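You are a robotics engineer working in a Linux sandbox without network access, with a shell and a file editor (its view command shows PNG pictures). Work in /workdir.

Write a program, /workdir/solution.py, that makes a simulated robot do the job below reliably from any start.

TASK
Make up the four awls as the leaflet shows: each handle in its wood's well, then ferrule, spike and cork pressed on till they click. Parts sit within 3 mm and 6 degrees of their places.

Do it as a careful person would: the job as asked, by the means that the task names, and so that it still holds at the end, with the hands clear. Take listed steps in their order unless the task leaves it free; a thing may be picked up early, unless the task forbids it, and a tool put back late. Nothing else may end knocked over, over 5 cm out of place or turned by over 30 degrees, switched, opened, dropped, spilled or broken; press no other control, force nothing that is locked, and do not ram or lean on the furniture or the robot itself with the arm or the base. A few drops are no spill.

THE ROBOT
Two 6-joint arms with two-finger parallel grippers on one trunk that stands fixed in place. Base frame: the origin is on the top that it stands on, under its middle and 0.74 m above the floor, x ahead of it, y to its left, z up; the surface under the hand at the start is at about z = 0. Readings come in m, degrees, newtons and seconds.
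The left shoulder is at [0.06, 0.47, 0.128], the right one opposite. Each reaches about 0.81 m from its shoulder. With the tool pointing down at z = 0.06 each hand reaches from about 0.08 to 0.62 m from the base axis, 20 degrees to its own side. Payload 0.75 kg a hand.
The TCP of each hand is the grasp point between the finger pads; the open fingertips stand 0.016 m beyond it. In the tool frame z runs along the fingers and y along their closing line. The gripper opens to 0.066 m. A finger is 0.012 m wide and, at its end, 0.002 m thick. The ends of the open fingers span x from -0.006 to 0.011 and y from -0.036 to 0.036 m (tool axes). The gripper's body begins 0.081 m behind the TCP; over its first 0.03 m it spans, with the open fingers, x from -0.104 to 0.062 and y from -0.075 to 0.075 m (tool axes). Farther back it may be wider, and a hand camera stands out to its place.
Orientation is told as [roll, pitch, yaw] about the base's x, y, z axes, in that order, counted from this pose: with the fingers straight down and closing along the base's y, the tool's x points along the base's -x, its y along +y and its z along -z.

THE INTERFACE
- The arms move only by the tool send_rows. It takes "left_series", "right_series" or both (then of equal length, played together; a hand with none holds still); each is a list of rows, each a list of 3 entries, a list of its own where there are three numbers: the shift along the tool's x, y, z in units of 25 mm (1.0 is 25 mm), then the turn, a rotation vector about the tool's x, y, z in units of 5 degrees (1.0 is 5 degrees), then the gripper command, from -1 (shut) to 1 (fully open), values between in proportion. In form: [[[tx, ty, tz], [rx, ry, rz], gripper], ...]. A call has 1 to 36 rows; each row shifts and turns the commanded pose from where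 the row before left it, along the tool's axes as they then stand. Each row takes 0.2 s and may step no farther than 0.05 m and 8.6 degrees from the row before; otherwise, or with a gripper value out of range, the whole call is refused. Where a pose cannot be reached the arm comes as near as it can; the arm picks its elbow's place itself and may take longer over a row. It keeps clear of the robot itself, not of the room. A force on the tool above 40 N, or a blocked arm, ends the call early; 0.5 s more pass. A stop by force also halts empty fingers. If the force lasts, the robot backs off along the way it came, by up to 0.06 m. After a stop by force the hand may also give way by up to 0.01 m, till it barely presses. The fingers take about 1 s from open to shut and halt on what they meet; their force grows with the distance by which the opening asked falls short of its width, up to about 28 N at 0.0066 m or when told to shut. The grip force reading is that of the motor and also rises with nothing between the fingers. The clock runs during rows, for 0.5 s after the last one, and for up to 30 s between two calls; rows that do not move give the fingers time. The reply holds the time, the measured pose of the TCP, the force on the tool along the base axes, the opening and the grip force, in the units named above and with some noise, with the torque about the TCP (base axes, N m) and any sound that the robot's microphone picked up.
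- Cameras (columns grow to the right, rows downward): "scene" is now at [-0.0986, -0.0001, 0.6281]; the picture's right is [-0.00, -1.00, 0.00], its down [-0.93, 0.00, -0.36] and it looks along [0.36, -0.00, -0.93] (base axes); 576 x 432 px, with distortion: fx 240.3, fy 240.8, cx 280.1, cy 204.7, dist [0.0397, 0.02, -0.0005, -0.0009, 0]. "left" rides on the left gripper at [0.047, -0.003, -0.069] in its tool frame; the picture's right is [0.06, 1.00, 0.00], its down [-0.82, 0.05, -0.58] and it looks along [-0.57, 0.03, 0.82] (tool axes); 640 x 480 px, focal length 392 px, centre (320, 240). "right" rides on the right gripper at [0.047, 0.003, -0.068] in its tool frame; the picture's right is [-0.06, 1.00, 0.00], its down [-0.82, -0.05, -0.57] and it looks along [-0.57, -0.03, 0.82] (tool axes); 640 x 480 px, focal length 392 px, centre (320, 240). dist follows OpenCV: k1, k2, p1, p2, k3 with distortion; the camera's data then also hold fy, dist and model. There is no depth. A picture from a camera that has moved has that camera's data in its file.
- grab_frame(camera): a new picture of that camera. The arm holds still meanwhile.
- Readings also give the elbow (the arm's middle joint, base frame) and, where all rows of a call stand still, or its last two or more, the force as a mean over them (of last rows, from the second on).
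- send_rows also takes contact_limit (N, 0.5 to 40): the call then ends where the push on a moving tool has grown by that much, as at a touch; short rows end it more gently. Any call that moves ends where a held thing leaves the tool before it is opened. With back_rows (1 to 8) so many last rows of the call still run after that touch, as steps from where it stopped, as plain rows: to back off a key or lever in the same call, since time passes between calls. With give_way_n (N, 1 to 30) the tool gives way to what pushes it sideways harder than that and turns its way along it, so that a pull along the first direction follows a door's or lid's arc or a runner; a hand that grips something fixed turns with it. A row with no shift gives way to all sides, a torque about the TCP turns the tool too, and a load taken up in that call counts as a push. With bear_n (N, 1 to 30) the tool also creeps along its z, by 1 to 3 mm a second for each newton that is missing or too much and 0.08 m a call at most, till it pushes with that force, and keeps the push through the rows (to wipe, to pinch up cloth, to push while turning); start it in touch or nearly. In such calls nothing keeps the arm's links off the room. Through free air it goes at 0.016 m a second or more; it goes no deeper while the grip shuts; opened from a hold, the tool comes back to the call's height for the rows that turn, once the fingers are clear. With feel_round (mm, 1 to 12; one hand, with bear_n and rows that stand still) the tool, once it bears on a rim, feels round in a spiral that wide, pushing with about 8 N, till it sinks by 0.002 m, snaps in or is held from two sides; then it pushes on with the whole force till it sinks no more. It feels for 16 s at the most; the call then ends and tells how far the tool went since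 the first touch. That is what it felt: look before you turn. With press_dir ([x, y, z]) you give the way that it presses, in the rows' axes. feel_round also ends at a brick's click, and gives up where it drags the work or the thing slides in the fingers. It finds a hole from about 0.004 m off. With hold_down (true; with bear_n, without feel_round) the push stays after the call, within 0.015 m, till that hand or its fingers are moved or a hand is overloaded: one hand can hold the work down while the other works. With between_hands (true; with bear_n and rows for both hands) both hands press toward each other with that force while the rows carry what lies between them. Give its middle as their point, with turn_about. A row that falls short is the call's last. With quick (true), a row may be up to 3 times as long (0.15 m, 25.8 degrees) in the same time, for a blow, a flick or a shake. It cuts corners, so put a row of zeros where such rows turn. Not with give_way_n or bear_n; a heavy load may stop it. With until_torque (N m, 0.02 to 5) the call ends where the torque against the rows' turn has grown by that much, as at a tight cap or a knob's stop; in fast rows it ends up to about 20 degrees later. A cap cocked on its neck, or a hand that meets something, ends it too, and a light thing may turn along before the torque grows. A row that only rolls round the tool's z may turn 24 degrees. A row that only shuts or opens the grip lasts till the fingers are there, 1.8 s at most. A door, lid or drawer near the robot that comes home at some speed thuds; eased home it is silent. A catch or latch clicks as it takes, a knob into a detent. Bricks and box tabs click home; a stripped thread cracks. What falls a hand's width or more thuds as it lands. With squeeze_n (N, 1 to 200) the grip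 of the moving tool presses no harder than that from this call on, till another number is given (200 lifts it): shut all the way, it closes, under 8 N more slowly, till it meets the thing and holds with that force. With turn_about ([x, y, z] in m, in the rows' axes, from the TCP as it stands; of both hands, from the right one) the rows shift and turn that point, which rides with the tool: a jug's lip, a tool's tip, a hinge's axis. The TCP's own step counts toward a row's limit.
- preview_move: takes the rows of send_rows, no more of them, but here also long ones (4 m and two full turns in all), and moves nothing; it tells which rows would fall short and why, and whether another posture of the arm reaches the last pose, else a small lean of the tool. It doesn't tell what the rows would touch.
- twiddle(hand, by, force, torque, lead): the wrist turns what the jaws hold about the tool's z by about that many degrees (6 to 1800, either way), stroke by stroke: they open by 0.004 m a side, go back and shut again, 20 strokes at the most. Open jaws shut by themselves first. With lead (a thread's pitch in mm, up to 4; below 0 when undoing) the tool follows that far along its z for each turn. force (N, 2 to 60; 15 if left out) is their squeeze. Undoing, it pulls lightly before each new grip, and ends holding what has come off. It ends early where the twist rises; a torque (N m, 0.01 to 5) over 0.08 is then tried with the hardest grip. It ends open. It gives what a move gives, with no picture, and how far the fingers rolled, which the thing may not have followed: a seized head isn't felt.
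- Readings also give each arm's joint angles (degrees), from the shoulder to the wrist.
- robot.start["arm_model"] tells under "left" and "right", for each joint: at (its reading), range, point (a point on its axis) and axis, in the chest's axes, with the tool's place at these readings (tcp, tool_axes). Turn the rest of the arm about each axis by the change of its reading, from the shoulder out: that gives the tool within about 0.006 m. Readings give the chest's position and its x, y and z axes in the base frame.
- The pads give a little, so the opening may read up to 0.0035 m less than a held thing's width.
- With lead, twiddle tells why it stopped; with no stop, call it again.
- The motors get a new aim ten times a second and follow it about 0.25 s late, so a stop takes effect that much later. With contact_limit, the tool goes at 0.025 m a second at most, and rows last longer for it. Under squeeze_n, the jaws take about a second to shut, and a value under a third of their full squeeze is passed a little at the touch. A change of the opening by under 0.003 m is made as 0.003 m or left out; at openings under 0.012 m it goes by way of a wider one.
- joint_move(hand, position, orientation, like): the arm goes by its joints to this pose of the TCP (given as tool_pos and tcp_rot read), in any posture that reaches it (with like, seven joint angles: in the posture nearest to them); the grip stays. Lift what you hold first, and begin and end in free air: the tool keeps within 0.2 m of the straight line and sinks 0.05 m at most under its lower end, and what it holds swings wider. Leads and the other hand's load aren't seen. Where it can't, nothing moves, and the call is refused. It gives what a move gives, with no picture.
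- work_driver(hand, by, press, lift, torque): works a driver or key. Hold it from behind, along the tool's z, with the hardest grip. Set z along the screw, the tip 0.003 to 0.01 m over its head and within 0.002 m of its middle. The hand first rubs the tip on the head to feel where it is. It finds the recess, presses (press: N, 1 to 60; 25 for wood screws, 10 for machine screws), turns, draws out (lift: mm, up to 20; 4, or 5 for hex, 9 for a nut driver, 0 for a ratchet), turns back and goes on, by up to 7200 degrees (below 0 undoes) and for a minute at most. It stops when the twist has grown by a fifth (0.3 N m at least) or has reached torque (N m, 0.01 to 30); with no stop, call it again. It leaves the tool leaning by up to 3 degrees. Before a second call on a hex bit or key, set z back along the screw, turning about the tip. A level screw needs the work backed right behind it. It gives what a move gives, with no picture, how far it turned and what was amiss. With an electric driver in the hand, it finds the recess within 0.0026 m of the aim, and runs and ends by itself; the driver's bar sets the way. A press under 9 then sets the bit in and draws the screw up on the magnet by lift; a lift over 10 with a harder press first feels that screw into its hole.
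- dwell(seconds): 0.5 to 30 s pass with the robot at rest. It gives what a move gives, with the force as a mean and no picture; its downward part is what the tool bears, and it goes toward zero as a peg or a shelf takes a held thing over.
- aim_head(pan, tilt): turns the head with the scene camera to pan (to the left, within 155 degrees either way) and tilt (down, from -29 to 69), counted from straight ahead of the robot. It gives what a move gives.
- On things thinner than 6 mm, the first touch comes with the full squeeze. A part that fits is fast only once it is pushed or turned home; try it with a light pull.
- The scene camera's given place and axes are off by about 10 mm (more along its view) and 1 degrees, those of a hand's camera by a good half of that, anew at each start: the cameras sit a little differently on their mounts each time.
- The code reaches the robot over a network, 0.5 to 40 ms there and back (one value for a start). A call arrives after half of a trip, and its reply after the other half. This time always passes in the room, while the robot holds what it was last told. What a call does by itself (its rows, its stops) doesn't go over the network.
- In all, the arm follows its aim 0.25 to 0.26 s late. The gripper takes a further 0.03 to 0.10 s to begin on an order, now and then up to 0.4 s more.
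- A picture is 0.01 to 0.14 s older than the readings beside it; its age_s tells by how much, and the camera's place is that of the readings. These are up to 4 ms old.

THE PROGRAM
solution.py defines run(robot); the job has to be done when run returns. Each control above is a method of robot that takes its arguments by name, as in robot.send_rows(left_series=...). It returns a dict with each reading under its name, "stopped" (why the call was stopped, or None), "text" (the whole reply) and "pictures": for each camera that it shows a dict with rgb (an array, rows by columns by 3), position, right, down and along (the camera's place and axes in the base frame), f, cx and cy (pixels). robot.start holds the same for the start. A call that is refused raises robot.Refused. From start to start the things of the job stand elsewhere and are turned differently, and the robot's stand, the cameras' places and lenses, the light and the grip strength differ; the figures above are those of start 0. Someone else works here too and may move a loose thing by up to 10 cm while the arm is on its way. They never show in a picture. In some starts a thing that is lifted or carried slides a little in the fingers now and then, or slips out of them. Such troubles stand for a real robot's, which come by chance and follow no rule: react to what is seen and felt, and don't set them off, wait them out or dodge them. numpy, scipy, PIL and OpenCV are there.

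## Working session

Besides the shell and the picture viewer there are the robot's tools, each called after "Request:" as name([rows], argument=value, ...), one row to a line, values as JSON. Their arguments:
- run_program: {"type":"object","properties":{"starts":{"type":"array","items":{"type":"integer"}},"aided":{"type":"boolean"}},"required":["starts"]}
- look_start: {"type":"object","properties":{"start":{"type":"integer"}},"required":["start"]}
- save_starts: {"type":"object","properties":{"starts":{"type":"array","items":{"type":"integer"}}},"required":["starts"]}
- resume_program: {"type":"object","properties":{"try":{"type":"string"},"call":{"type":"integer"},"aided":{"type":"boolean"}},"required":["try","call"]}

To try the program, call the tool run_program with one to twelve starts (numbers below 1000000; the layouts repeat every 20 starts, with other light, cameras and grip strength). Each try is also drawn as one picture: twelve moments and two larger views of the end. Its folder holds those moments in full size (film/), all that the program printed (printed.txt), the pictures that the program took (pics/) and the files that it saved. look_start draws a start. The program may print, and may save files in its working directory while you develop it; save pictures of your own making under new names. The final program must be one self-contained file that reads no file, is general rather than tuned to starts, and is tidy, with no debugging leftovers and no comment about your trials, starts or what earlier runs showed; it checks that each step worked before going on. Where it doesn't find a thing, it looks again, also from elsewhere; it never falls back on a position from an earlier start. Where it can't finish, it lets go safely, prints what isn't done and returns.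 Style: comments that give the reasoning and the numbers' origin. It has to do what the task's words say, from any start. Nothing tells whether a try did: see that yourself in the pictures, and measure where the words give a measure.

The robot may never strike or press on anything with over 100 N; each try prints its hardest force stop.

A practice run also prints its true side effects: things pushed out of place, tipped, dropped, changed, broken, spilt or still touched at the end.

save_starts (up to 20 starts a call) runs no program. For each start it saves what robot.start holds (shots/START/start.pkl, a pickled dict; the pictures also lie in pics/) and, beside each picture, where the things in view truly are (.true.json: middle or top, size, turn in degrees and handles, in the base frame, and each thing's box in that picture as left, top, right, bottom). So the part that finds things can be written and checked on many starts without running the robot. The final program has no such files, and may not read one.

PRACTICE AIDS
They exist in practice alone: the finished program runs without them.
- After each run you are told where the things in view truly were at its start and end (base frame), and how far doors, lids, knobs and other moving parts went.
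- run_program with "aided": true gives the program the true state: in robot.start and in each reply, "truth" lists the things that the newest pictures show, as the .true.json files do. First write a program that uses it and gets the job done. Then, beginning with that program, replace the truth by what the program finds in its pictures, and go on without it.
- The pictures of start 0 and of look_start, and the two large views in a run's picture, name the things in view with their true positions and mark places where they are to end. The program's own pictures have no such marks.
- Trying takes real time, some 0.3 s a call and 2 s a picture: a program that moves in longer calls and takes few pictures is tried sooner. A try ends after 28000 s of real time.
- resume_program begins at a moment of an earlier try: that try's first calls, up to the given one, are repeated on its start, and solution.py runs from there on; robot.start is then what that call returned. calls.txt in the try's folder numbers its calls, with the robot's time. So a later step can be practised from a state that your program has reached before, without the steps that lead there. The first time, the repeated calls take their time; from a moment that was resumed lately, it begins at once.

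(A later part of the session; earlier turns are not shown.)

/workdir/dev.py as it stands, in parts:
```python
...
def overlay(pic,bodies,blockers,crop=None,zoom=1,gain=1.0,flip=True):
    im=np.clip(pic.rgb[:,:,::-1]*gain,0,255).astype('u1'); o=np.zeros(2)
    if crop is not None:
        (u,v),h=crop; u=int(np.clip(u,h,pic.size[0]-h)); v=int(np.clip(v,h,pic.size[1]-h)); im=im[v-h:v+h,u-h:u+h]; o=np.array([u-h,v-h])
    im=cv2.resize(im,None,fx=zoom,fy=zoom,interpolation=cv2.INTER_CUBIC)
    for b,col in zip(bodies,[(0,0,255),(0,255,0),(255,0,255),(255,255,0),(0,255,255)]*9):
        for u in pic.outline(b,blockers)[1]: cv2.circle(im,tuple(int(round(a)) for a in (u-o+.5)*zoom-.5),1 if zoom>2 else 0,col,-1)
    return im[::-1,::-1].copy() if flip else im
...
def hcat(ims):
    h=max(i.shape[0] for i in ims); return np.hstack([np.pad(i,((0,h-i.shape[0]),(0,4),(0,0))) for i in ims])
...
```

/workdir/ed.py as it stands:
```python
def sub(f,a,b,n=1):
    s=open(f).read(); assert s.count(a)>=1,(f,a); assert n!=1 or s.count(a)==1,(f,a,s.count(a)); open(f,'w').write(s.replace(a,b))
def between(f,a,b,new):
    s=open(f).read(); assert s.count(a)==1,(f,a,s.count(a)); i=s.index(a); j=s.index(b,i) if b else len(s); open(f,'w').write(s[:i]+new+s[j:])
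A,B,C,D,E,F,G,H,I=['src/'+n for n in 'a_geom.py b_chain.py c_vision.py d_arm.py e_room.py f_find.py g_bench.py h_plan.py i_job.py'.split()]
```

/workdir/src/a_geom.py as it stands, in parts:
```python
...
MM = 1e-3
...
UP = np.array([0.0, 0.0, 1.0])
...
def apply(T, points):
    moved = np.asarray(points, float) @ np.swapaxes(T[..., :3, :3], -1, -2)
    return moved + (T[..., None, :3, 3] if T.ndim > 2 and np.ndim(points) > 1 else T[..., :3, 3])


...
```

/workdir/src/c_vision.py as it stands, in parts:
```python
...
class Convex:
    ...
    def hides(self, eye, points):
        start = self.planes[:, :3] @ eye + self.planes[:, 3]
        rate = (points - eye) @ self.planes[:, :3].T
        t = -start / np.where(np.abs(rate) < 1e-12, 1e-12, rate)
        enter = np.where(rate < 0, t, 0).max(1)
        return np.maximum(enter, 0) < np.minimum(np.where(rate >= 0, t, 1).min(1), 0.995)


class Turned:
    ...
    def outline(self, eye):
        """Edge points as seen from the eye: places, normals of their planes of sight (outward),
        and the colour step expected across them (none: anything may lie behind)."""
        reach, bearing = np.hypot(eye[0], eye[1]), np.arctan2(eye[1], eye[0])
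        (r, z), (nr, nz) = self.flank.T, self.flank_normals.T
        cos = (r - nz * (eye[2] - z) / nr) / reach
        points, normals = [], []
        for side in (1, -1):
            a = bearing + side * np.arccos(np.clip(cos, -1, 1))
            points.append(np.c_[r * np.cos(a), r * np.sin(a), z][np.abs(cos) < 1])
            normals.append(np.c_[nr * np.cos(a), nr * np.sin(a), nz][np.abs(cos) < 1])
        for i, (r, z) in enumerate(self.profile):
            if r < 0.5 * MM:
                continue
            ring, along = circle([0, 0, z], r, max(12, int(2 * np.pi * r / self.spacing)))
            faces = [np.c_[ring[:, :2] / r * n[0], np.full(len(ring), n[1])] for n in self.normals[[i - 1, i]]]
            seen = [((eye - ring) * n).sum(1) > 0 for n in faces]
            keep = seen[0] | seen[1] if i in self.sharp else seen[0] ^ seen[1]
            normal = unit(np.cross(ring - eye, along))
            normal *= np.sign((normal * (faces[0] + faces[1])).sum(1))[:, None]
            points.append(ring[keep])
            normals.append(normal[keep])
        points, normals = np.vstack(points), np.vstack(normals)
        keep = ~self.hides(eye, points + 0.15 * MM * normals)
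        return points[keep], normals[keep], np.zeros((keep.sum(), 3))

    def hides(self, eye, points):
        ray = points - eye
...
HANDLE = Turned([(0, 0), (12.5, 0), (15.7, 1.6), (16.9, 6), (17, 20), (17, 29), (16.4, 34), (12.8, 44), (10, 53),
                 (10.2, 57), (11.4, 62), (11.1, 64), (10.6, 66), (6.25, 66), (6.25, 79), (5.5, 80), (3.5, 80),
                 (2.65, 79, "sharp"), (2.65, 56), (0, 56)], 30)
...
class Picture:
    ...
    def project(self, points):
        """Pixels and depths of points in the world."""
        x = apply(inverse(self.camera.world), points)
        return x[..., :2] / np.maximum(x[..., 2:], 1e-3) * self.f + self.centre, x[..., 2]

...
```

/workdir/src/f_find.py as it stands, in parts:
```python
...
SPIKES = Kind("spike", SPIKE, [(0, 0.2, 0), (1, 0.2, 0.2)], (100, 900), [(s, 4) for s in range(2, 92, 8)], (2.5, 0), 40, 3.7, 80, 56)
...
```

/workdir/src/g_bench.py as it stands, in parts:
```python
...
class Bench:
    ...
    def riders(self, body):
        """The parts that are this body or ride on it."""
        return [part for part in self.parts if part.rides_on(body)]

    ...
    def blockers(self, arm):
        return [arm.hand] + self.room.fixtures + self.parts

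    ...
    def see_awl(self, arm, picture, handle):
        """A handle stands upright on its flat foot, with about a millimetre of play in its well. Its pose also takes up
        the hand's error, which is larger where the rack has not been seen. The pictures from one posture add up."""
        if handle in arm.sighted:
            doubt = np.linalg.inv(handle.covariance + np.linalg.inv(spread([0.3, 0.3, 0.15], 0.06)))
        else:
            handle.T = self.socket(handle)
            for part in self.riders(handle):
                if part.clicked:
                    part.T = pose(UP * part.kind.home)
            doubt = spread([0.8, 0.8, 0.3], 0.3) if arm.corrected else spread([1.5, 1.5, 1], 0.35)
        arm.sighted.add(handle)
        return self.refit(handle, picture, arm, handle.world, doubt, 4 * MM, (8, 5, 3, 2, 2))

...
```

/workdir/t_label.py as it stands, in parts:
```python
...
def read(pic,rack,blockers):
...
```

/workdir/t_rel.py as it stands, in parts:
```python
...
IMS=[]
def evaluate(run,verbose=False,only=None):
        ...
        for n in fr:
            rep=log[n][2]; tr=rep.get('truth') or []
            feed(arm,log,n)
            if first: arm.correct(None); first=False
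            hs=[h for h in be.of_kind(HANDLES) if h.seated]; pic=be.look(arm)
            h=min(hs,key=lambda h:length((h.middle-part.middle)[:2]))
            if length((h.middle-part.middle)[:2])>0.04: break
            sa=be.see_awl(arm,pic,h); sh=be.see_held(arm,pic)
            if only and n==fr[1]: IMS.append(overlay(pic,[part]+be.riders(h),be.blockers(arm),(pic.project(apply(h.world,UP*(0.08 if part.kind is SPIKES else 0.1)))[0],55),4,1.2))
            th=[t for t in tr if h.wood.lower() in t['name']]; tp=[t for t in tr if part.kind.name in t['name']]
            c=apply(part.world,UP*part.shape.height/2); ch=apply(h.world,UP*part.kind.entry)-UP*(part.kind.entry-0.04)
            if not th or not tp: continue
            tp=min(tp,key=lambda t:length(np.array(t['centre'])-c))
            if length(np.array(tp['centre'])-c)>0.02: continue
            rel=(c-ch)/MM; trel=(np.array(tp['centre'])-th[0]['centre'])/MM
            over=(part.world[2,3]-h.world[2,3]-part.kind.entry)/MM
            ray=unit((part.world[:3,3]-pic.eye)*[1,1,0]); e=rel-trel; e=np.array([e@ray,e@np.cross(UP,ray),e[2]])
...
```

```bash
cd /workdir && cat src/e_room.py && cat dev.py && python t_rel.py v 033_start0 033_start1
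```

```text
# ---------------------------------------------------------------- obstacles and paths

def edge_points(corners, pairs, spacing):
    return np.vstack([segment(corners[a], corners[b], int(length(corners[a] - corners[b]) / spacing) + 2, 0, 1)[0]
                      for a, b in pairs])


BOX_EDGES = [(a, a + bit) for bit in (1, 2, 4) for a in range(8) if not a & bit]
# The gripper's body, measured in one hand's pictures of the other: a bar that carries the fingers, and a block
# that stands out opposite the camera.
PALM = [Convex(box_corners(*ends) * MM) for ends in (((-35, -75, -151), (32, 75, -77)), ((-106, -25, -151), (0, 25, -88)))]
PALM_POINTS = np.unique(np.vstack([edge_points(box.corners, BOX_EDGES, 0.04) for box in PALM]).round(5), axis=0)
# A finger as a wedge from its tip to the body; y counts from the pad.
FINGER = Convex(np.array([[x, y, z] for xs, ys, z in (((-3, 9), (0, 2), 16.4), ((-38, 31), (0, 40), -77))
                          for x in xs for y in ys]) * MM)
FINGER_POINTS = np.unique(edge_points(FINGER.corners, [(0, 4), (1, 5), (2, 6), (3, 7)], 0.012).round(5), axis=0)


class Room:
    """Everything that an arm can run into: solids (bodies made of convex pieces) and balls."""

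    def __init__(self, arms, fixtures, parts):
        self.arms, self.fixtures, self.parts = arms, fixtures, parts

    @property
    def solids(self):
        return self.fixtures + [part for part in self.parts if not len(part.kind.balls)]

    @staticmethod
    def links(arm, q):
        """Balls along the forearm, at the wrist and round the camera: centres and radii."""
        _, elbow, wrist = arm.chain.frames(q + arm.errors[:6])
        centres = [elbow + (wrist - elbow) * k for k in np.linspace(0, 1, 7)]
        centres += [apply(arm.pose_at(q), p) for p in ([0, 0, -0.16], [0.052, 0, -0.078])]
        return np.stack(centres, -2), np.r_[np.full(8, 0.055), 0.02]

    def robot_balls(self, arm, other_arm=True):
        """The head's mast, the arms' bases and the other arm, as (x, y, z, radius)."""
        balls = [[0, 0, 0.015, 0.055]] + [[-0.13 * z, 0, z, 0.048] for z in np.arange(0.05, 0.6, 0.04)]
        for other in self.arms:
            balls += [[*other.chain.shoulder[:2], z, radius] for z, radius in ((-0.03, 0.115), (0.05, 0.075), (0.12, 0.08))]
            if other is not arm and other_arm:
                balls += [*np.column_stack(self.links(other, other.q)), [*apply(other.hand.T, [-0.02, 0, -0.08]), 0.14]]
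        return np.array(balls)

    def outer_points(self, arm, T, opening, load):
        """Balls on the fingers, the palm (which counts as 3 mm larger) and the load: centres and radii."""
        fingers = np.vstack([(FINGER_POINTS + [0, opening / 2, 0]) * [1, side, 1] for side in (1, -1)])
        own = np.vstack([np.c_[fingers, np.zeros(len(fingers))], np.c_[PALM_POINTS, np.full(len(PALM_POINTS), 3 * MM)], load])
        return apply(T, own[:, :3]), own[:, 3]

    def clearance(self, arm, q, opening, skip=(), landing=False):
        """The least distance between the arm, at each of these angles, and anything but skip. A landing is
        planned ahead: the other arm will have made way, and fingers and load may near the table."""
        T = arm.pose_at(q)
        balls = np.vstack([self.robot_balls(arm, not landing)]
                          + [part.balls(part.world) for part in self.parts if part not in skip and part is not arm.held])
        load = arm.held.balls(arm.held.T) if arm.held and not landing else np.zeros((0, 4))
        own, links = self.outer_points(arm, T, opening, load), self.links(arm, q)
        points, radii = np.concatenate([own[0], links[0]], 1), np.r_[own[1], links[1]]
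        gaps = [(points[..., 2] - radii)[:, 2 * len(FINGER_POINTS) if landing else 0:]]
        # Only what comes near the box round all the points can matter.
        lo, hi = points.min(0).min(0), points.max(0).max(0)
        balls = balls[length(np.clip(balls[:, :3], lo, hi) - balls[:, :3]) < balls[:, 3] + 0.11]
        for body in self.solids:
            for solid in body.shape.solids if body not in skip else []:
                planes = solid.planes @ inverse(body.world)
                if (box_corners(lo, hi) @ planes[:, :3].T + planes[:, 3]).min(0).max() < 0.11:
                    gaps.append((planes[:, :3] @ points.reshape(-1, 3).T + planes[:, 3:]).max(0).reshape(len(q), -1) - radii)
        rounded = slice(len(own[1]) - len(load), None)
        between = cdist(points[:, rounded].reshape(-1, 3), balls[:, :3]).reshape(*points[:, rounded].shape[:2], len(balls)) - balls[:, 3]
        local = apply(inverse(T), balls[:, :3])
        local[..., 1] = np.abs(local[..., 1])
        gaps += [between.min(2, initial=1) - radii[rounded], FINGER.distance(local - [0, opening / 2, 0]) - balls[:, 3]]
        gaps += [box.distance(local) - balls[:, 3] - 3 * MM for box in PALM]
        return np.min([gap.min(1, initial=1) for gap in gaps], axis=0)

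    def route(self, arm, goal):
        """Corners of a path to the goal angles. Swinging the shoulder back lifts the hand nearly straight
        up and is possible in any posture, so paths rise that way, cross over and come down again."""
        def raised(q, angle):
            return q - np.array([0, min(angle * DEG, q[1] - arm.LOW[1]), 0, 0, 0, 0])

        def tightness(corners):
            """By how much the path falls short of 25 mm clearance, and of a height at which it passes over
            any loose thing (0.1 m at most) that has not been seen; near its ends, less will do."""
            q = np.vstack([np.linspace(a, b, int(np.abs(b - a).max() / (1.5 * DEG)) + 2) for a, b in zip(corners, corners[1:])])
            T, gap = arm.pose_at(q), self.clearance(arm, q, arm.opening)
            points, radii = self.outer_points(arm, T, arm.opening, arm.held.balls(arm.held.T) if arm.held else np.zeros((0, 4)))
            height, tcp = (points[..., 2] - radii).min(1), T[:, :3, 3]
            wanted = np.min([gap[end] + 0.15 * length(tcp - tcp[end]) for end in (0, -1)], axis=0)
            lofty = np.min([height[end] + length((tcp - tcp[end])[:, :2]) for end in (0, -1)], axis=0)
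            return max((np.minimum(wanted, 0.025) - gap).max(), (np.minimum(lofty, 0.11) - height).max() / 2)

        rises = sorted(((a, b) for a in (0, 6, 13, 22, 34) for b in (0, 6, 13, 22, 34)), key=sum)
        routes = [[raised(arm.q, a), raised(goal, b)] for a, b in rises]
        drawn_in = [np.r_[q[0], np.radians([-25, 110]), (arm.q[3:] + goal[3:]) / 2] for q in (arm.q, goal)]
        routes += [[raised(arm.q, a), *drawn_in, raised(goal, b)] for a, b in rises if a and b]
        best = None
        for corners in routes:
            corners = [arm.q] + [b for a, b in zip([arm.q, *corners], [*corners, goal]) if np.abs(b - a).max() > 1e-6]
            short = tightness(corners) if len(corners) > 1 else 0
            if best is None or short < best[0] - 1 * MM:
                best = short, corners[1:]
            if short < 2 * MM:
                break
        if best[0] > 12 * MM:
            raise Setback("there was no free path")
        return best[1]

    def travel(self, arm, goal):
        """Takes the hand to a pose by a free path, after the other arm has made way."""
        for other in self.arms:
            if other is not arm and np.abs(other.q - self.home(other)).max() > 8 * DEG:
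                self.park(other)
        arm.correct(None)
        arm.swing(self.route(arm, arm.solve(goal)) or [arm.q])

    @staticmethod
    def home(arm):
        """Drawn in before its own shoulder, clear of the other arm's work and of the head's view."""
        return arm.chain.solve(pose(arm.chain.shoulder + [0.2, 0, 0.14], attitude(0, 0)))

    def park(self, arm):
        arm.correct(None)
        arm.swing(self.route(arm, self.home(arm)) or [arm.q])
        if not arm.in_step:
            arm.get_in_step()
import pickle, glob, json, sys, time
from montage import *
exec(''.join(open(f).read() for f in sorted(glob.glob('/workdir/src/[a-y]_*.py'))))
exec(open('/workdir/devhook.py').read())
np.set_printoptions(precision=2, suppress=True, linewidth=190, floatmode='fixed')
TW=np.array([1e3,1e3,1e3,57.3,57.3,57.3])
def overlay(pic,bodies,blockers,crop=None,zoom=1,gain=1.0,flip=True):
    im=np.clip(pic.rgb[:,:,::-1]*gain,0,255).astype('u1'); o=np.zeros(2)
    if crop is not None:
        (u,v),h=crop; u=int(np.clip(u,h,pic.size[0]-h)); v=int(np.clip(v,h,pic.size[1]-h)); im=im[v-h:v+h,u-h:u+h]; o=np.array([u-h,v-h])
    im=cv2.resize(im,None,fx=zoom,fy=zoom,interpolation=cv2.INTER_CUBIC)
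    for b,col in zip(bodies,[(0,0,255),(0,255,0),(255,0,255),(255,255,0),(0,255,255)]*9):
        for u in pic.outline(b,blockers)[1]: cv2.circle(im,tuple(int(round(a)) for a in (u-o+.5)*zoom-.5),1 if zoom>2 else 0,col,-1)
    return im[::-1,::-1].copy() if flip else im
def logpic(e):
    hand=Body(finger_shape(e['opening']),e['hand']); cam=Body(None,e['cam'],hand); return Picture(e['shot'],cam),hand
def section(pic,T,half,z0,z1,res=8,gain=1.0):
    z=T[:3,2]; x=unit(np.cross(z,pic.eye-T[:3,3]))
    u,v=np.meshgrid(np.arange(-half*res,half*res+1)/res,np.arange(z1*res,z0*res-1,-1)/res)
    P=T[:3,3]+u[...,None]*MM*x+v[...,None]*MM*z; px=pic.project(P)[0].astype('f4')
    return np.clip(cv2.remap(pic.rgb,px[...,0],px[...,1],cv2.INTER_CUBIC)[:,:,::-1]*gain,0,255).astype('u1')
def hcat(ims):
    h=max(i.shape[0] for i in ims); return np.hstack([np.pad(i,((0,h-i.shape[0]),(0,4),(0,0))) for i in ims])
def sets():
    return {int(f.split('start')[1].split('/')[0]):pickle.load(open(f,'rb')) for f in sorted(glob.glob('/workdir/runs/02[01]*/pics.pkl'))}
KN={k.name:k for k in (HANDLES,FERRULES,SPIKES,CORKS,HOLDER)}
def rundir(d): return d if '/' in d else '/workdir/runs/'+d
def load(d,n=None,log=False):
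    """job at the last checkpoint at or before call n; with log, it can replay on"""
    d=rundir(d); ck=pickle.load(open(d+'/checks.pkl','rb')); k=max(x for x in ck if n is None or x<=n)
    class Start: start={}
    r=Logged(None,pickle.load(open(d+'/log.pkl','rb')),k) if log else Logged(Start,n=k)
    job=r.job=thaw(ck[k],r); return job
def replay(d,n):
    """the job just after it has dealt with call n"""
    job=load(d,n,True); job.robot.stop_at=n+1; DEV['most']=99
    try: job.work()
    except Abort as e: print('stopped',e)
    return job
def shot(job,log,n):
    """puts the job's arm in the state of picture n of a log, and returns arm and picture"""
    name,kw,rep=log[n]; arm=job.bench.arms[kw['camera']=='right']
    for a in job.bench.arms: a.take(log[max(k for k in log if k<n and 'left_opening' in log[k][2])][2]); a.correct(None)
    class R:
        pending=None; 
        def grab_frame(self,camera):
            r=dict(rep); r['pictures']={k:dict(s,rgb=cv2.imdecode(np.frombuffer(s['rgb'],'u1'),1) if isinstance(s['rgb'],bytes) else s['rgb']) for k,s in rep['pictures'].items()}; return r
    R.n=n; old=arm.robot; arm.robot=R(); pic=arm.picture(); arm.robot=old
    job.bench.calibration.update(arm,pic,job.bench.blockers(arm)); return arm,pic
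def getlog(d): return pickle.load(open(rundir(d)+'/log.pkl','rb'))
def frames(log,first=0): return [n for n in log if n>=first and log[n][0]=='grab_frame' and log[n][1]['camera']!='scene']
135 ferru PURP el 66 C zp -0.6 zh -0.3 mv -0.7 -0.1 0.5 [-0.5  0.5 -0.3] a0.93 h0.94 t1/1
173 ferru PADA el 67 C zp 0.1 zh 0.0 mv 0.5 0.2 0.5 [-1.1 -0.3  0.1] a0.98 h0.99 t4/4
213 ferru BOXW el 66 C zp 0.5 zh 0.0 mv 0.5 0.3 1.1 [-1.6 -0.5  0.4] a0.49 h1.00 t5/4
252 ferru BLAC el 76 C zp 0.6 zh 0.2 mv 0.7 0.8 0.2 [ 0.4 -0.0  0.4] a0.93 h0.94 t5/5
289 spike BLAC el 42 - zp -0.7 zh -0.8 mv -1.4 -1.7 2.0 [ 1.3 -0.3  0.1] a0.90 h0.96 t0/2
326 spike BOXW el 55 C zp 0.0 zh 0.1 mv -0.4 -1.0 0.3 [-0.4 -0.2 -0.1] a0.92 h0.93 t0/1
363 spike PADA el 66 C zp -1.8 zh -0.1 mv -0.9 -0.5 0.5 [ 0.4 -0.2 -1.7] a0.93 h0.93 t0/0
398 spike PURP el 71 C zp -2.7 zh 0.0 mv -0.7 -0.9 0.4 [ 0.4  0.3 -2.7] a0.91 h0.93 t0/1
433 cork PADA el 73 C zp 1.3 zh 0.0 mv 0.6 2.4 0.7 [-0.6  0.2  1.3] a0.75 h0.77 t2/3
476 cork BLAC el 14 - zp -0.1 zh 0.0 mv -0.5 0.3 0.6 [ 0.4  0.2 -0.1] aNone h0.92 t1/2
511 cork PURP el 71 C zp -0.4 zh 0.0 mv 0.6 2.3 0.5 [ 0.4 -0.2 -0.5] a0.86 h0.95 t1/1
563 cork BOXW el 15 - zp -0.2 zh 0.0 mv 0.4 0.4 0.6 [-0.1 -0.0 -0.2] aNone h0.82 t1/1
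143 ferru BOXW el 66 C zp -0.5 zh 0.1 mv -0.3 -0.3 0.5 [-2.0  0.1 -0.6] a0.50 h0.91 t1/1
194 ferru PADA el 66 C zp -0.0 zh -0.3 mv -0.5 -0.2 0.4 [ 0.0 -0.3  0.3] a0.95 h0.90 t1/1
257 ferru PURP el 58 - zp 0.1 zh -0.4 mv -0.7 0.3 0.5 [-0.0  0.1  0.4] a0.91 h0.88 t0/1
290 ferru BLAC el 76 C zp 0.1 zh 0.1 mv -0.2 0.2 0.8 [ 0.1  0.9 -0.0] a0.92 h0.89 t1/1
327 spike BLAC el 31 - zp 0.5 zh 0.5 mv -0.2 -0.5 0.2 [-0.1 -0.4  0.1] a0.84 h0.79 t0/0
476 spike BLAC el 68 C zp -1.4 zh 0.1 mv 1.1 0.0 0.6 [ 0.0 -0.4 -1.4] a0.90 h0.97 t0/0
507 spike BOXW el 44 - zp -2.3 zh -0.6 mv 0.7 -2.9 0.5 [ 1.3 -0.1 -1.7] a0.93 h0.83 t2/1
543 spike PADA el 52 C zp -2.4 zh -0.2 mv -0.1 -2.9 0.1 [ 1.6 -0.5 -2.2] a0.92 h0.94 t1/1
580 spike PURP el 62 C zp -1.7 zh -0.0 mv -0.9 -0.9 0.4 [ 0.6  0.4 -1.6] a0.90 h0.93 t0/0
611 cork PADA el 79 C zp -0.3 zh 0.1 mv 0.8 1.1 0.6 [ 0.3  0.7 -0.4] a0.87 h0.84 t1/0
654 cork BLAC el 15 - zp 0.3 zh 0.1 mv 0.7 -2.1 1.1 [0.2 0.8 0.2] aNone h0.82 t1/2
694 cork PURP el 74 C zp 0.6 zh 0.2 mv -0.9 0.3 0.8 [-2.0  0.8  0.3] a0.80 h0.67 t3/3
733 cork BOXW el 67 C zp 0.2 zh -0.0 mv -0.4 0.3 1.0 [-3.4 -0.3  0.2] a0.74 h0.89 t1/1
810 cork BOXW el 66 C zp 0.6 zh 0.0 mv -0.6 -0.5 1.8 [-1.8 -0.7  0.6] a0.69 h0.76 t0/1
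ferrule 12 mean [-0.42  0.08  0.13] sd [0.76 0.36 0.42] max [1.96 0.88 0.72]
spike 15 mean [ 0.61 -0.17 -1.09] sd [0.54 0.24 0.85] max [1.55 0.49 2.75]
cork 16 mean [-0.90  0.10  0.29] sd [1.35 0.50 0.73] max [3.46 1.03 1.60]
```

```bash
cd /workdir && cat montage.py && cat > t_x.py <<'EOF'
from t_rel import *
import t_rel
for run,only in (('033_start0',[213,173]),('033_start1',[143,733,694,810])):
    evaluate(run,True,only)
cv2.imwrite('v/m.png',np.vstack([hcat(IMS[:3]),hcat(IMS[3:6])]))
EOF
python t_x.py 2>&1 | cut -c1-200 | tail -70
```

```text
import cv2,sys,numpy as np
def montage(ims,cols,size=None):
    if size: ims=[cv2.resize(i,size,interpolation=cv2.INTER_AREA if size[0]<i.shape[1] else cv2.INTER_CUBIC) for i in ims]
    h=max(i.shape[0] for i in ims); w=max(i.shape[1] for i in ims)
    rows=(len(ims)+cols-1)//cols
    out=np.zeros((rows*h,cols*w,3),np.uint8)
    for k,i in enumerate(ims):
        out[k//cols*h:k//cols*h+i.shape[0],k%cols*w:k%cols*w+i.shape[1]]=i
    return out
[133] held 0.88 [-0.26  0.34 -0.02  0.44 -0.55 -0.00]
[133]   slid handle 0.49 0.73
[133]   slid ferrule 0.89 0.89
[133] held 0.89 [-0.22  0.28 -0.17  0.31  0.09 -0.01]
[133]   slid handle 0.57 0.75
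[133]   slid ferrule 0.87 0.87
[133] held 0.87 [-0.25  0.31 -0.09  0.59 -0.40 -0.01]
143 ferru BOXW el 66 C zp -0.5 zh 0.1 mv -0.3 -0.3 0.5 [-2.00  0.10 -0.60] a0.50 h0.91 t1/1
[684] look right False [0.00 0.00 0.00 0.00 0.00 0.00]
[684] see cork 0.97
[684] look right False [0.00 0.00 0.00 0.00 0.00 0.00]
[684] see cork 0.96
[684] look right False [0.00 0.00 0.00 0.00 0.00 0.00]
[684]   slid cork 0.70 0.70
[684] held searched 0.70 0.72
[684] held 0.70 [ 0.28 -0.55  0.99  0.32 -0.17  0.29]
[684] look right True [ 0.35 -0.12  0.07  0.08 -0.05  0.09]
[684]   slid handle 0.82 0.81
[684]   slid cork 0.76 0.76
[684] held 0.76 [ 0.09 -0.81  0.09  0.35 -0.10  0.03]
[684]   slid handle 0.80 0.80
[684]   slid cork 0.67 0.68
[684] held searched 0.67 0.69
[684] held 0.67 [ 0.42 -0.79  0.30  0.47 -0.61 -0.01]
[684]   slid handle 0.72 0.73
[684]   slid cork 0.71 0.71
[684] held 0.71 [ 0.32 -0.75  0.35  0.46 -0.28  0.00]
694 cork PURP el 74 C zp 0.6 zh 0.2 mv -0.9 0.3 0.8 [-2.00  0.80  0.30] a0.80 h0.67 t3/3
[721] look right False [0.00 0.00 0.00 0.00 0.00 0.00]
[721] see cork 0.97
[721] look right False [0.00 0.00 0.00 0.00 0.00 0.00]
[721] see cork 0.94
[721] look right False [0.00 0.00 0.00 0.00 0.00 0.00]
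[721] held 0.93 [ 0.37  0.17  0.42  0.15  1.01 -0.77]
[721] look right True [ 0.67 -0.48 -0.04 -0.11 -0.08 -0.10]
[721]   slid handle 0.77 0.77
[721] held 0.90 [-0.42  0.02  0.33  0.31  0.97  0.00]
[721]   slid handle 0.74 0.74
[721]   slid cork 0.89 0.89
[721] held 0.89 [-0.42  0.00  0.34  0.31  0.97  0.00]
[721]   slid handle 0.80 0.80
[721]   slid cork 0.86 0.86
[721] held 0.86 [-0.39  0.01  0.28  0.30  0.97  0.00]
[721]   slid handle 0.79 0.79
[721] held 0.93 [-0.45 -0.00  0.42  0.35  0.95 -0.00]
[721]   slid handle 0.73 0.73
[721]   slid cork 0.85 0.85
[721] held 0.85 [-0.32  0.00  0.25  0.21  0.82 -0.01]
733 cork BOXW el 67 C zp 0.2 zh -0.0 mv -0.4 0.3 1.0 [-3.40 -0.30  0.20] a0.74 h0.89 t1/1
[801] look left False [0.00 0.00 0.00 0.00 0.00 0.00]
[801] see cork 0.98
[801] look left False [0.00 0.00 0.00 0.00 0.00 0.00]
[801] see cork 0.93
[801] look left False [0.00 0.00 0.00 0.00 0.00 0.00]
[801]   slid cork 0.76 0.78
[801] held 0.76 [ 0.53 -0.12  0.77  0.04 -0.01  0.53]
[801] look left True [ 0.92  0.05 -0.22 -0.11 -0.17 -0.05]
[801]   slid handle 0.74 0.75
[801]   slid cork 0.74 0.76
[801] held 0.74 [-0.57 -0.07 -0.55  0.04  1.80  0.03]
[801]   slid handle 0.69 0.70
[801]   slid cork 0.76 0.73
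[801] held 0.76 [-0.59 -0.10 -0.49 -0.07  1.85  0.01]
[801]   slid handle 0.68 0.68
[801]   slid cork 0.72 0.70
[801] held 0.70 [-0.80 -0.18 -0.00 -0.46  0.30 -0.02]
[801]   slid handle 0.74 0.63
[801]   slid cork 0.80 0.79
[801] held 0.80 [-0.51 -0.09 -0.73 -0.07  1.92  0.07]
810 cork BOXW el 66 C zp 0.6 zh 0.0 mv -0.6 -0.5 1.8 [-1.80 -0.70  0.60] a0.69 h0.76 t0/1
```

View /workdir/v/m.png

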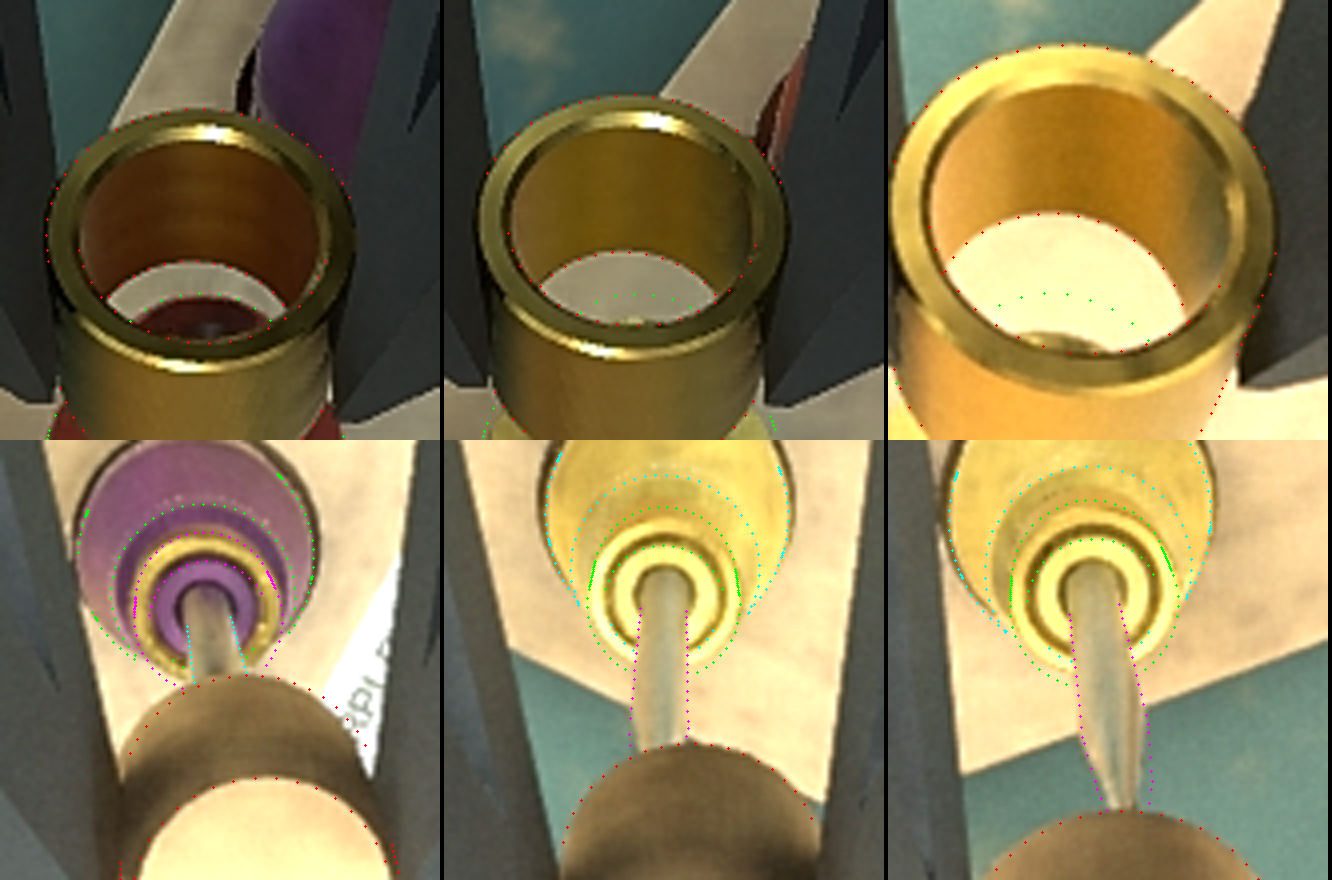

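```bash
cd /workdir && python - <<'EOF'
s=open('t_rel.py').read()
s=s.replace("if only and n==fr[1]: IMS.append(overlay(pic,[part]+be.riders(h),be.blockers(arm),(pic.project(apply(h.world,UP*(0.08 if part.kind is SPIKES else 0.1)))[0],55),4,1.2))",
"if only and n in fr[:2]: IMS.append(overlay(pic,[part]+be.riders(h),be.blockers(arm),(pic.project(apply(h.world,UP*0.05))[0],75),3,1.0))")
open('t_rel.py','w').write(s)
EOF
cat > t_x.py <<'EOF'
from t_rel import *
import t_rel
for run,only in (('033_start0',[213]),('033_start1',[143,733])):
    evaluate(run,True,only)
cv2.imwrite('v/m.png',np.vstack([hcat(IMS[0::2]),hcat(IMS[1::2])]))
EOF
python t_x.py 2>&1 | grep -v '^\[' | cut -c1-200
```

```text
213 ferru BOXW el 66 C zp 0.5 zh 0.0 mv 0.5 0.3 1.1 [-1.60 -0.50  0.40] a0.49 h1.00 t5/4
143 ferru BOXW el 66 C zp -0.5 zh 0.1 mv -0.3 -0.3 0.5 [-2.00  0.10 -0.60] a0.50 h0.91 t1/1
733 cork BOXW el 67 C zp 0.2 zh -0.0 mv -0.4 0.3 1.0 [-3.40 -0.30  0.20] a0.74 h0.89 t1/1
```

View /workdir/v/m.png

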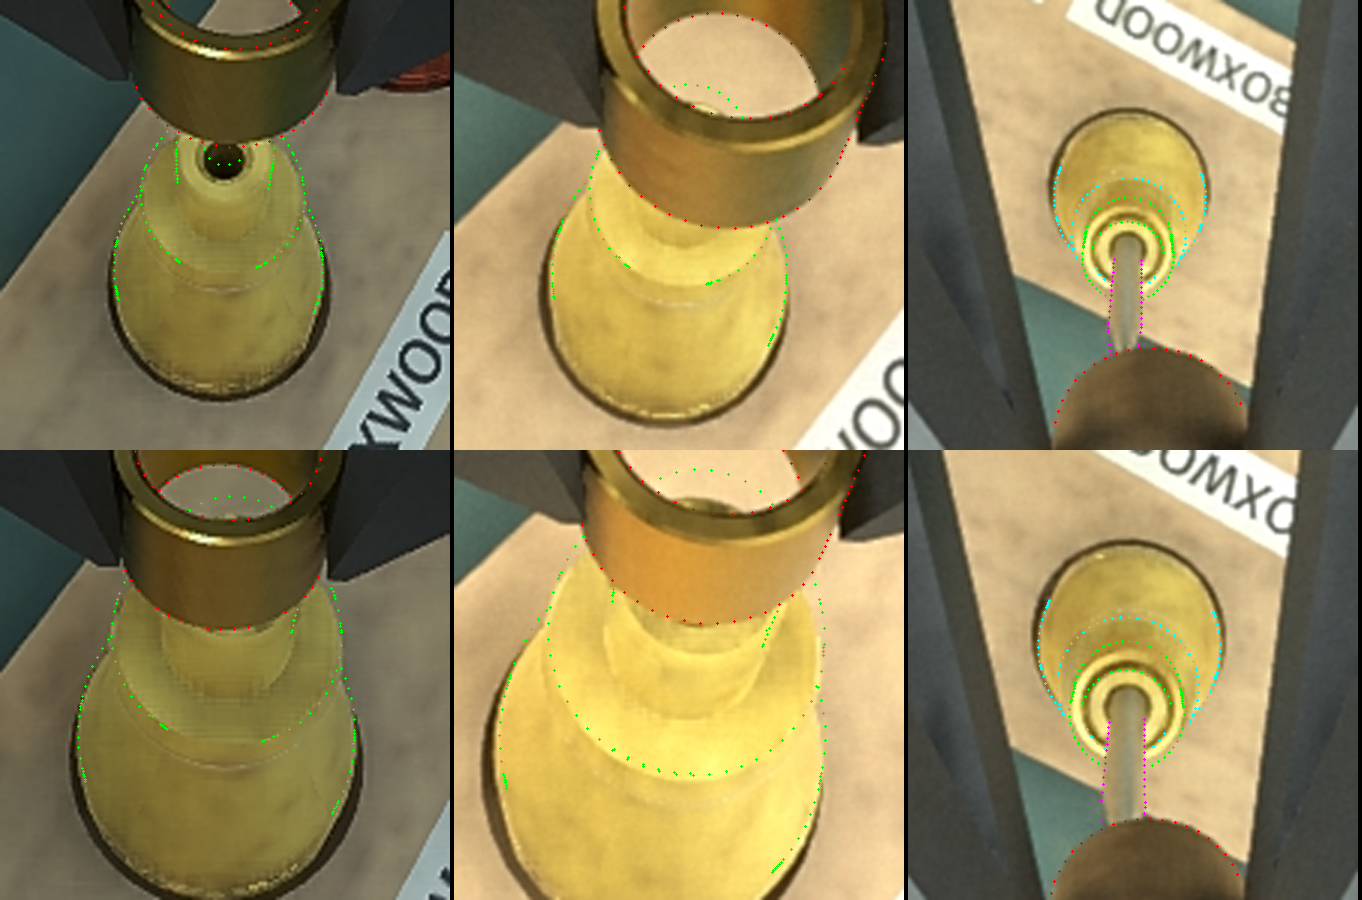

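```bash
cd /workdir && python - <<'EOF'
from ed import *
sub(C,"""        points, normals = [], []
        for side in (1, -1):""","""        points, normals, plain = [], [], []
        for side in (1, -1):""")
sub(C,"""            normals.append(np.c_[nr * np.cos(a), nr * np.sin(a), nz][np.abs(cos) < 1])
""","""            normals.append(np.c_[nr * np.cos(a), nr * np.sin(a), nz][np.abs(cos) < 1])
            plain += [True] * len(points[-1])
""")
sub(C,"""            normals.append(normal[keep])
        points, normals = np.vstack(points), np.vstack(normals)
        keep = ~self.hides(eye, points + 0.15 * MM * normals)
""","""            normals.append(normal[keep])
            plain += [i not in self.sharp] * keep.sum()
        points, normals = np.vstack(points), np.vstack(normals)
        # A rounded edge does not show against the same part behind it.
        keep = ~self.hides(eye, eye + (points + 0.15 * MM * normals - eye) * np.where(plain, 1.5, 1)[:, None])
""")
sub(C,"(11.1, 64), (10.6, 66), (6.25, 66)","(11.1, 64), (10.6, 66, \"sharp\"), (6.25, 66)")
EOF
python t_rel.py q 033_start0 033_start1
python t_x.py 2>&1 | grep -v '^\[' | cut -c1-200
```

```text
ferrule 12 mean [0.46 0.07 0.07] sd [0.65 0.33 0.38] max [1.85 0.68 0.66]
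spike 15 mean [ 0.66 -0.18 -1.15] sd [0.57 0.25 0.81] max [1.57 0.48 2.76]
cork 16 mean [-0.42  0.11  0.30] sd [0.59 0.48 0.73] max [1.49 0.98 1.66]
213 ferru BOXW el 66 C zp 0.5 zh 0.1 mv 0.5 0.3 1.1 [ 0.20 -0.50  0.30] a0.93 h1.00 t5/4
143 ferru BOXW el 66 C zp -0.5 zh 0.1 mv -0.3 -0.2 0.5 [ 0.20  0.10 -0.50] a0.96 h0.90 t1/1
733 cork BOXW el 67 C zp 0.2 zh -0.0 mv -0.4 0.3 1.0 [-1.30 -0.50  0.20] a0.90 h0.89 t1/1
```

View /workdir/v/m.png

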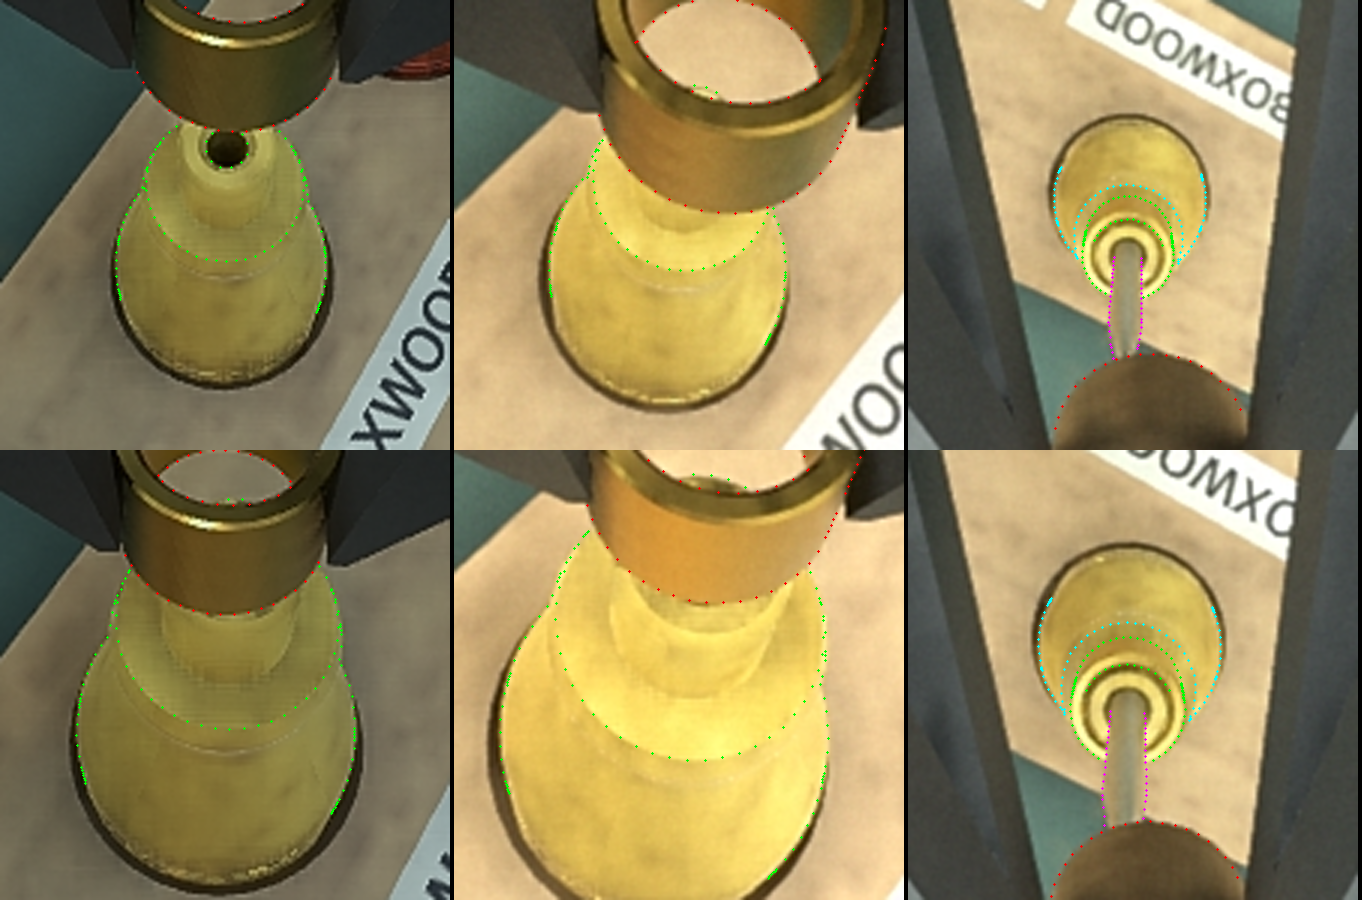

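```bash
cd /workdir && python t_rel.py v 033_start0 033_start1 | cut -c1-110 | grep -v cork; cat > t_x.py <<'EOF'
from t_rel import *
import t_rel
for run,only in (('033_start0',[252,135]),('033_start1',[290,])):
    evaluate(run,True,only)
cv2.imwrite('v/m.png',np.vstack([hcat(IMS[0::2]),hcat(IMS[1::2])]))
EOF
python t_x.py 2>&1 | grep -v '^\[' | cut -c1-200
```

```text
135 ferru PURP el 66 C zp -0.6 zh -0.3 mv -0.7 -0.0 0.1 [-0.4  0.6 -0.3] a0.96 h0.95 t1/1
173 ferru PADA el 67 C zp -0.0 zh 0.3 mv 0.5 0.1 0.9 [ 1.1 -0.3 -0.3] a0.78 h0.97 t5/4
213 ferru BOXW el 66 C zp 0.5 zh 0.1 mv 0.5 0.3 1.1 [ 0.2 -0.5  0.3] a0.93 h1.00 t5/4
252 ferru BLAC el 76 C zp 0.6 zh -0.1 mv 0.7 0.8 0.1 [ 0.2 -0.0  0.7] a0.96 h0.95 t5/5
289 spike BLAC el 42 - zp -0.7 zh -0.4 mv -1.4 -1.7 2.0 [ 1.4 -0.3 -0.3] a0.84 h0.96 t0/2
326 spike BOXW el 55 C zp 0.0 zh 0.1 mv -0.4 -1.0 0.3 [-0.4 -0.1 -0.0] a0.93 h0.93 t0/1
363 spike PADA el 66 C zp -1.8 zh -0.0 mv -0.9 -0.5 0.5 [ 0.4 -0.2 -1.7] a0.92 h0.93 t0/0
398 spike PURP el 71 C zp -2.7 zh 0.0 mv -0.7 -0.9 0.4 [ 0.5  0.3 -2.8] a0.96 h0.93 t0/1
143 ferru BOXW el 66 C zp -0.5 zh 0.1 mv -0.3 -0.2 0.5 [ 0.2  0.1 -0.5] a0.96 h0.90 t1/1
194 ferru PADA el 66 C zp 0.0 zh -0.2 mv -0.5 -0.2 0.4 [ 0.1 -0.2  0.3] a0.94 h0.89 t1/1
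257 ferru PURP el 58 - zp 0.1 zh -0.3 mv -0.7 0.3 0.4 [0.1 0.1 0.3] a0.93 h0.88 t0/1
290 ferru BLAC el 76 C zp 0.3 zh -0.3 mv -0.2 0.3 0.5 [-0.2  0.7  0.6] a0.96 h0.86 t1/1
327 spike BLAC el 31 - zp 0.5 zh 0.5 mv -0.2 -0.5 0.2 [-0.1 -0.4  0.1] a0.84 h0.79 t0/0
476 spike BLAC el 68 C zp -1.4 zh 0.1 mv 1.2 0.0 0.6 [ 0.0 -0.4 -1.5] a0.87 h0.97 t0/0
507 spike BOXW el 44 - zp -2.3 zh -0.6 mv 0.7 -2.9 0.5 [ 1.3 -0.1 -1.7] a0.92 h0.83 t2/1
543 spike PADA el 52 C zp -2.4 zh -0.1 mv -0.1 -2.9 0.1 [ 1.6 -0.5 -2.2] a0.89 h0.94 t1/1
580 spike PURP el 62 C zp -1.7 zh -0.0 mv -0.9 -0.9 0.4 [ 0.6  0.4 -1.7] a0.91 h0.93 t0/0
ferrule 12 mean [0.46 0.07 0.07] sd [0.65 0.33 0.38] max [1.85 0.68 0.66]
spike 15 mean [ 0.66 -0.18 -1.15] sd [0.57 0.25 0.81] max [1.57 0.48 2.76]
135 ferru PURP el 66 C zp -0.6 zh -0.3 mv -0.7 -0.0 0.1 [-0.40  0.60 -0.30] a0.96 h0.95 t1/1
252 ferru BLAC el 76 C zp 0.6 zh -0.1 mv 0.7 0.8 0.1 [ 0.20 -0.00  0.70] a0.96 h0.95 t5/5
290 ferru BLAC el 76 C zp 0.3 zh -0.3 mv -0.2 0.3 0.5 [-0.20  0.70  0.60] a0.96 h0.86 t1/1
```

View /workdir/v/m.png

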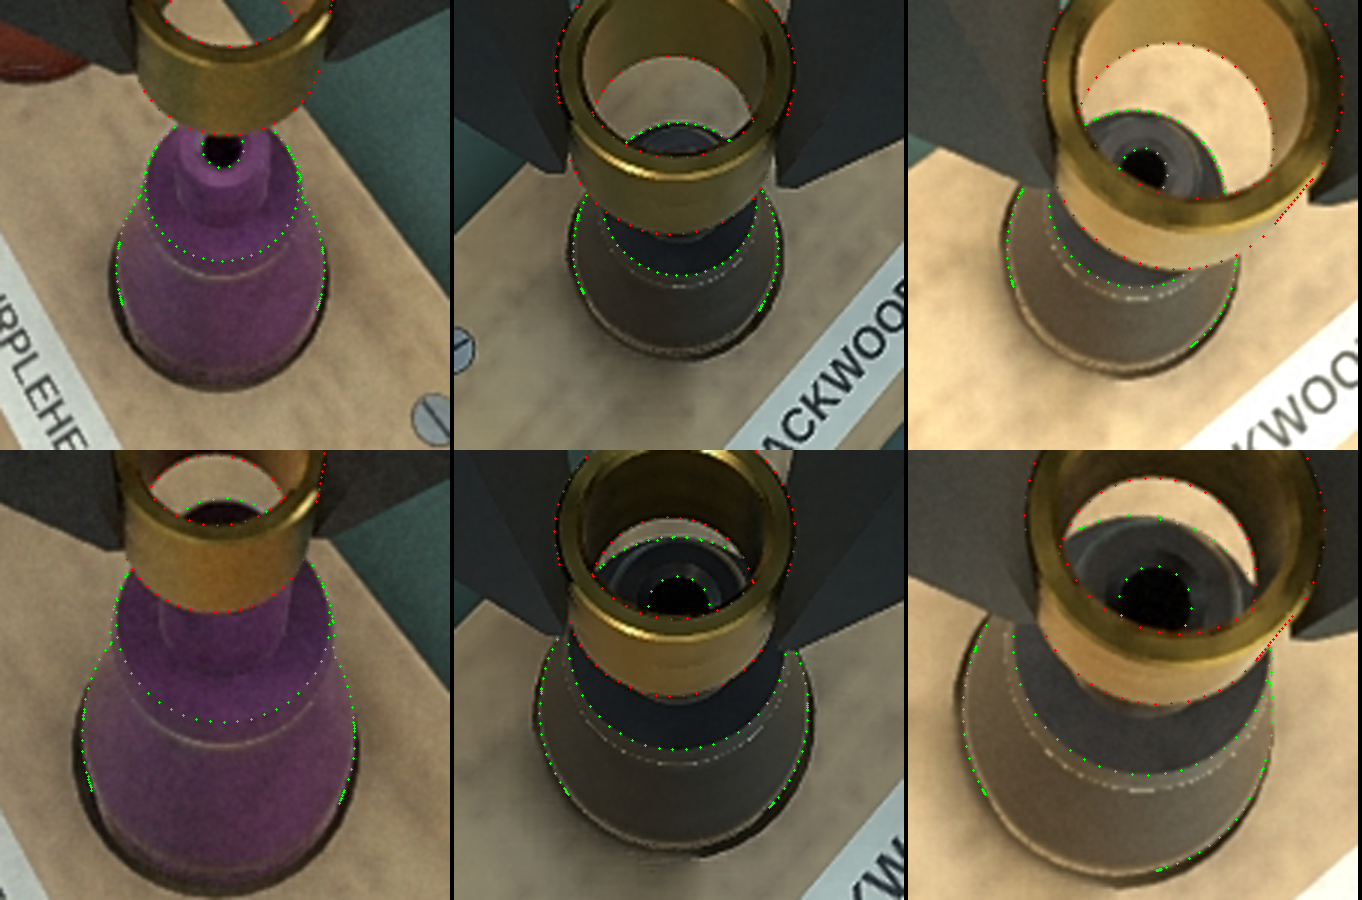

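```bash
cd /workdir && cp src/c_vision.py /tmp/c.py && cp src/g_bench.py /tmp/g.py && 
t(){ python t_rel.py q 033_start0 033_start1; cp /tmp/c.py src/c_vision.py; cp /tmp/g.py src/g_bench.py; }
echo both; sed -i 's/np.where(plain, 1.5, 1)/np.where(plain, 1, 1)/' src/c_vision.py; t
echo reach5; sed -i 's/4 \* MM, (8, 5, 3, 2, 2))/4 * MM, (5, 4, 3, 2, 2))/' src/g_bench.py; t
echo reach5 tilt .15; sed -i 's/4 \* MM, (8, 5, 3, 2, 2))/4 * MM, (5, 4, 3, 2, 2))/; s/spread(\[0.8, 0.8, 0.3\], 0.3)/spread([0.8, 0.8, 0.3], 0.15)/' src/g_bench.py; t
echo both reach5 tilt .15; sed -i 's/np.where(plain, 1.5, 1)/np.where(plain, 1, 1)/' src/c_vision.py; sed -i 's/4 \* MM, (8, 5, 3, 2, 2))/4 * MM, (5, 4, 3, 2, 2))/; s/spread(\[0.8, 0.8, 0.3\], 0.3)/spread([0.8, 0.8, 0.3], 0.15)/' src/g_bench.py; t
```

```text
both
ferrule 12 mean [-0.08  0.07  0.14] sd [0.47 0.36 0.39] max [1.05 0.88 0.68]
spike 15 mean [ 0.63 -0.17 -1.12] sd [0.57 0.24 0.86] max [1.58 0.47 2.76]
cork 16 mean [-0.59  0.12  0.32] sd [1.01 0.47 0.75] max [3.27 0.98 1.79]
reach5
ferrule 12 mean [-0.04  0.06  0.16] sd [0.41 0.33 0.37] max [0.90 0.68 0.66]
spike 15 mean [ 0.66 -0.17 -1.13] sd [0.58 0.24 0.84] max [1.57 0.48 2.76]
cork 16 mean [-0.42  0.11  0.30] sd [0.59 0.48 0.73] max [1.49 0.98 1.66]
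reach5 tilt .15
ferrule 12 mean [-0.02  0.06  0.15] sd [0.40 0.32 0.36] max [0.87 0.67 0.64]
spike 15 mean [ 0.67 -0.17 -1.14] sd [0.58 0.24 0.85] max [1.60 0.46 2.77]
cork 16 mean [-0.40  0.12  0.30] sd [0.59 0.49 0.73] max [1.42 1.02 1.66]
both reach5 tilt .15
ferrule 12 mean [-0.07  0.07  0.14] sd [0.46 0.35 0.38] max [1.02 0.84 0.66]
spike 15 mean [ 0.62 -0.17 -1.12] sd [0.58 0.24 0.88] max [1.59 0.47 2.76]
cork 16 mean [-0.36  0.13  0.32] sd [0.58 0.48 0.75] max [1.36 1.03 1.75]
```

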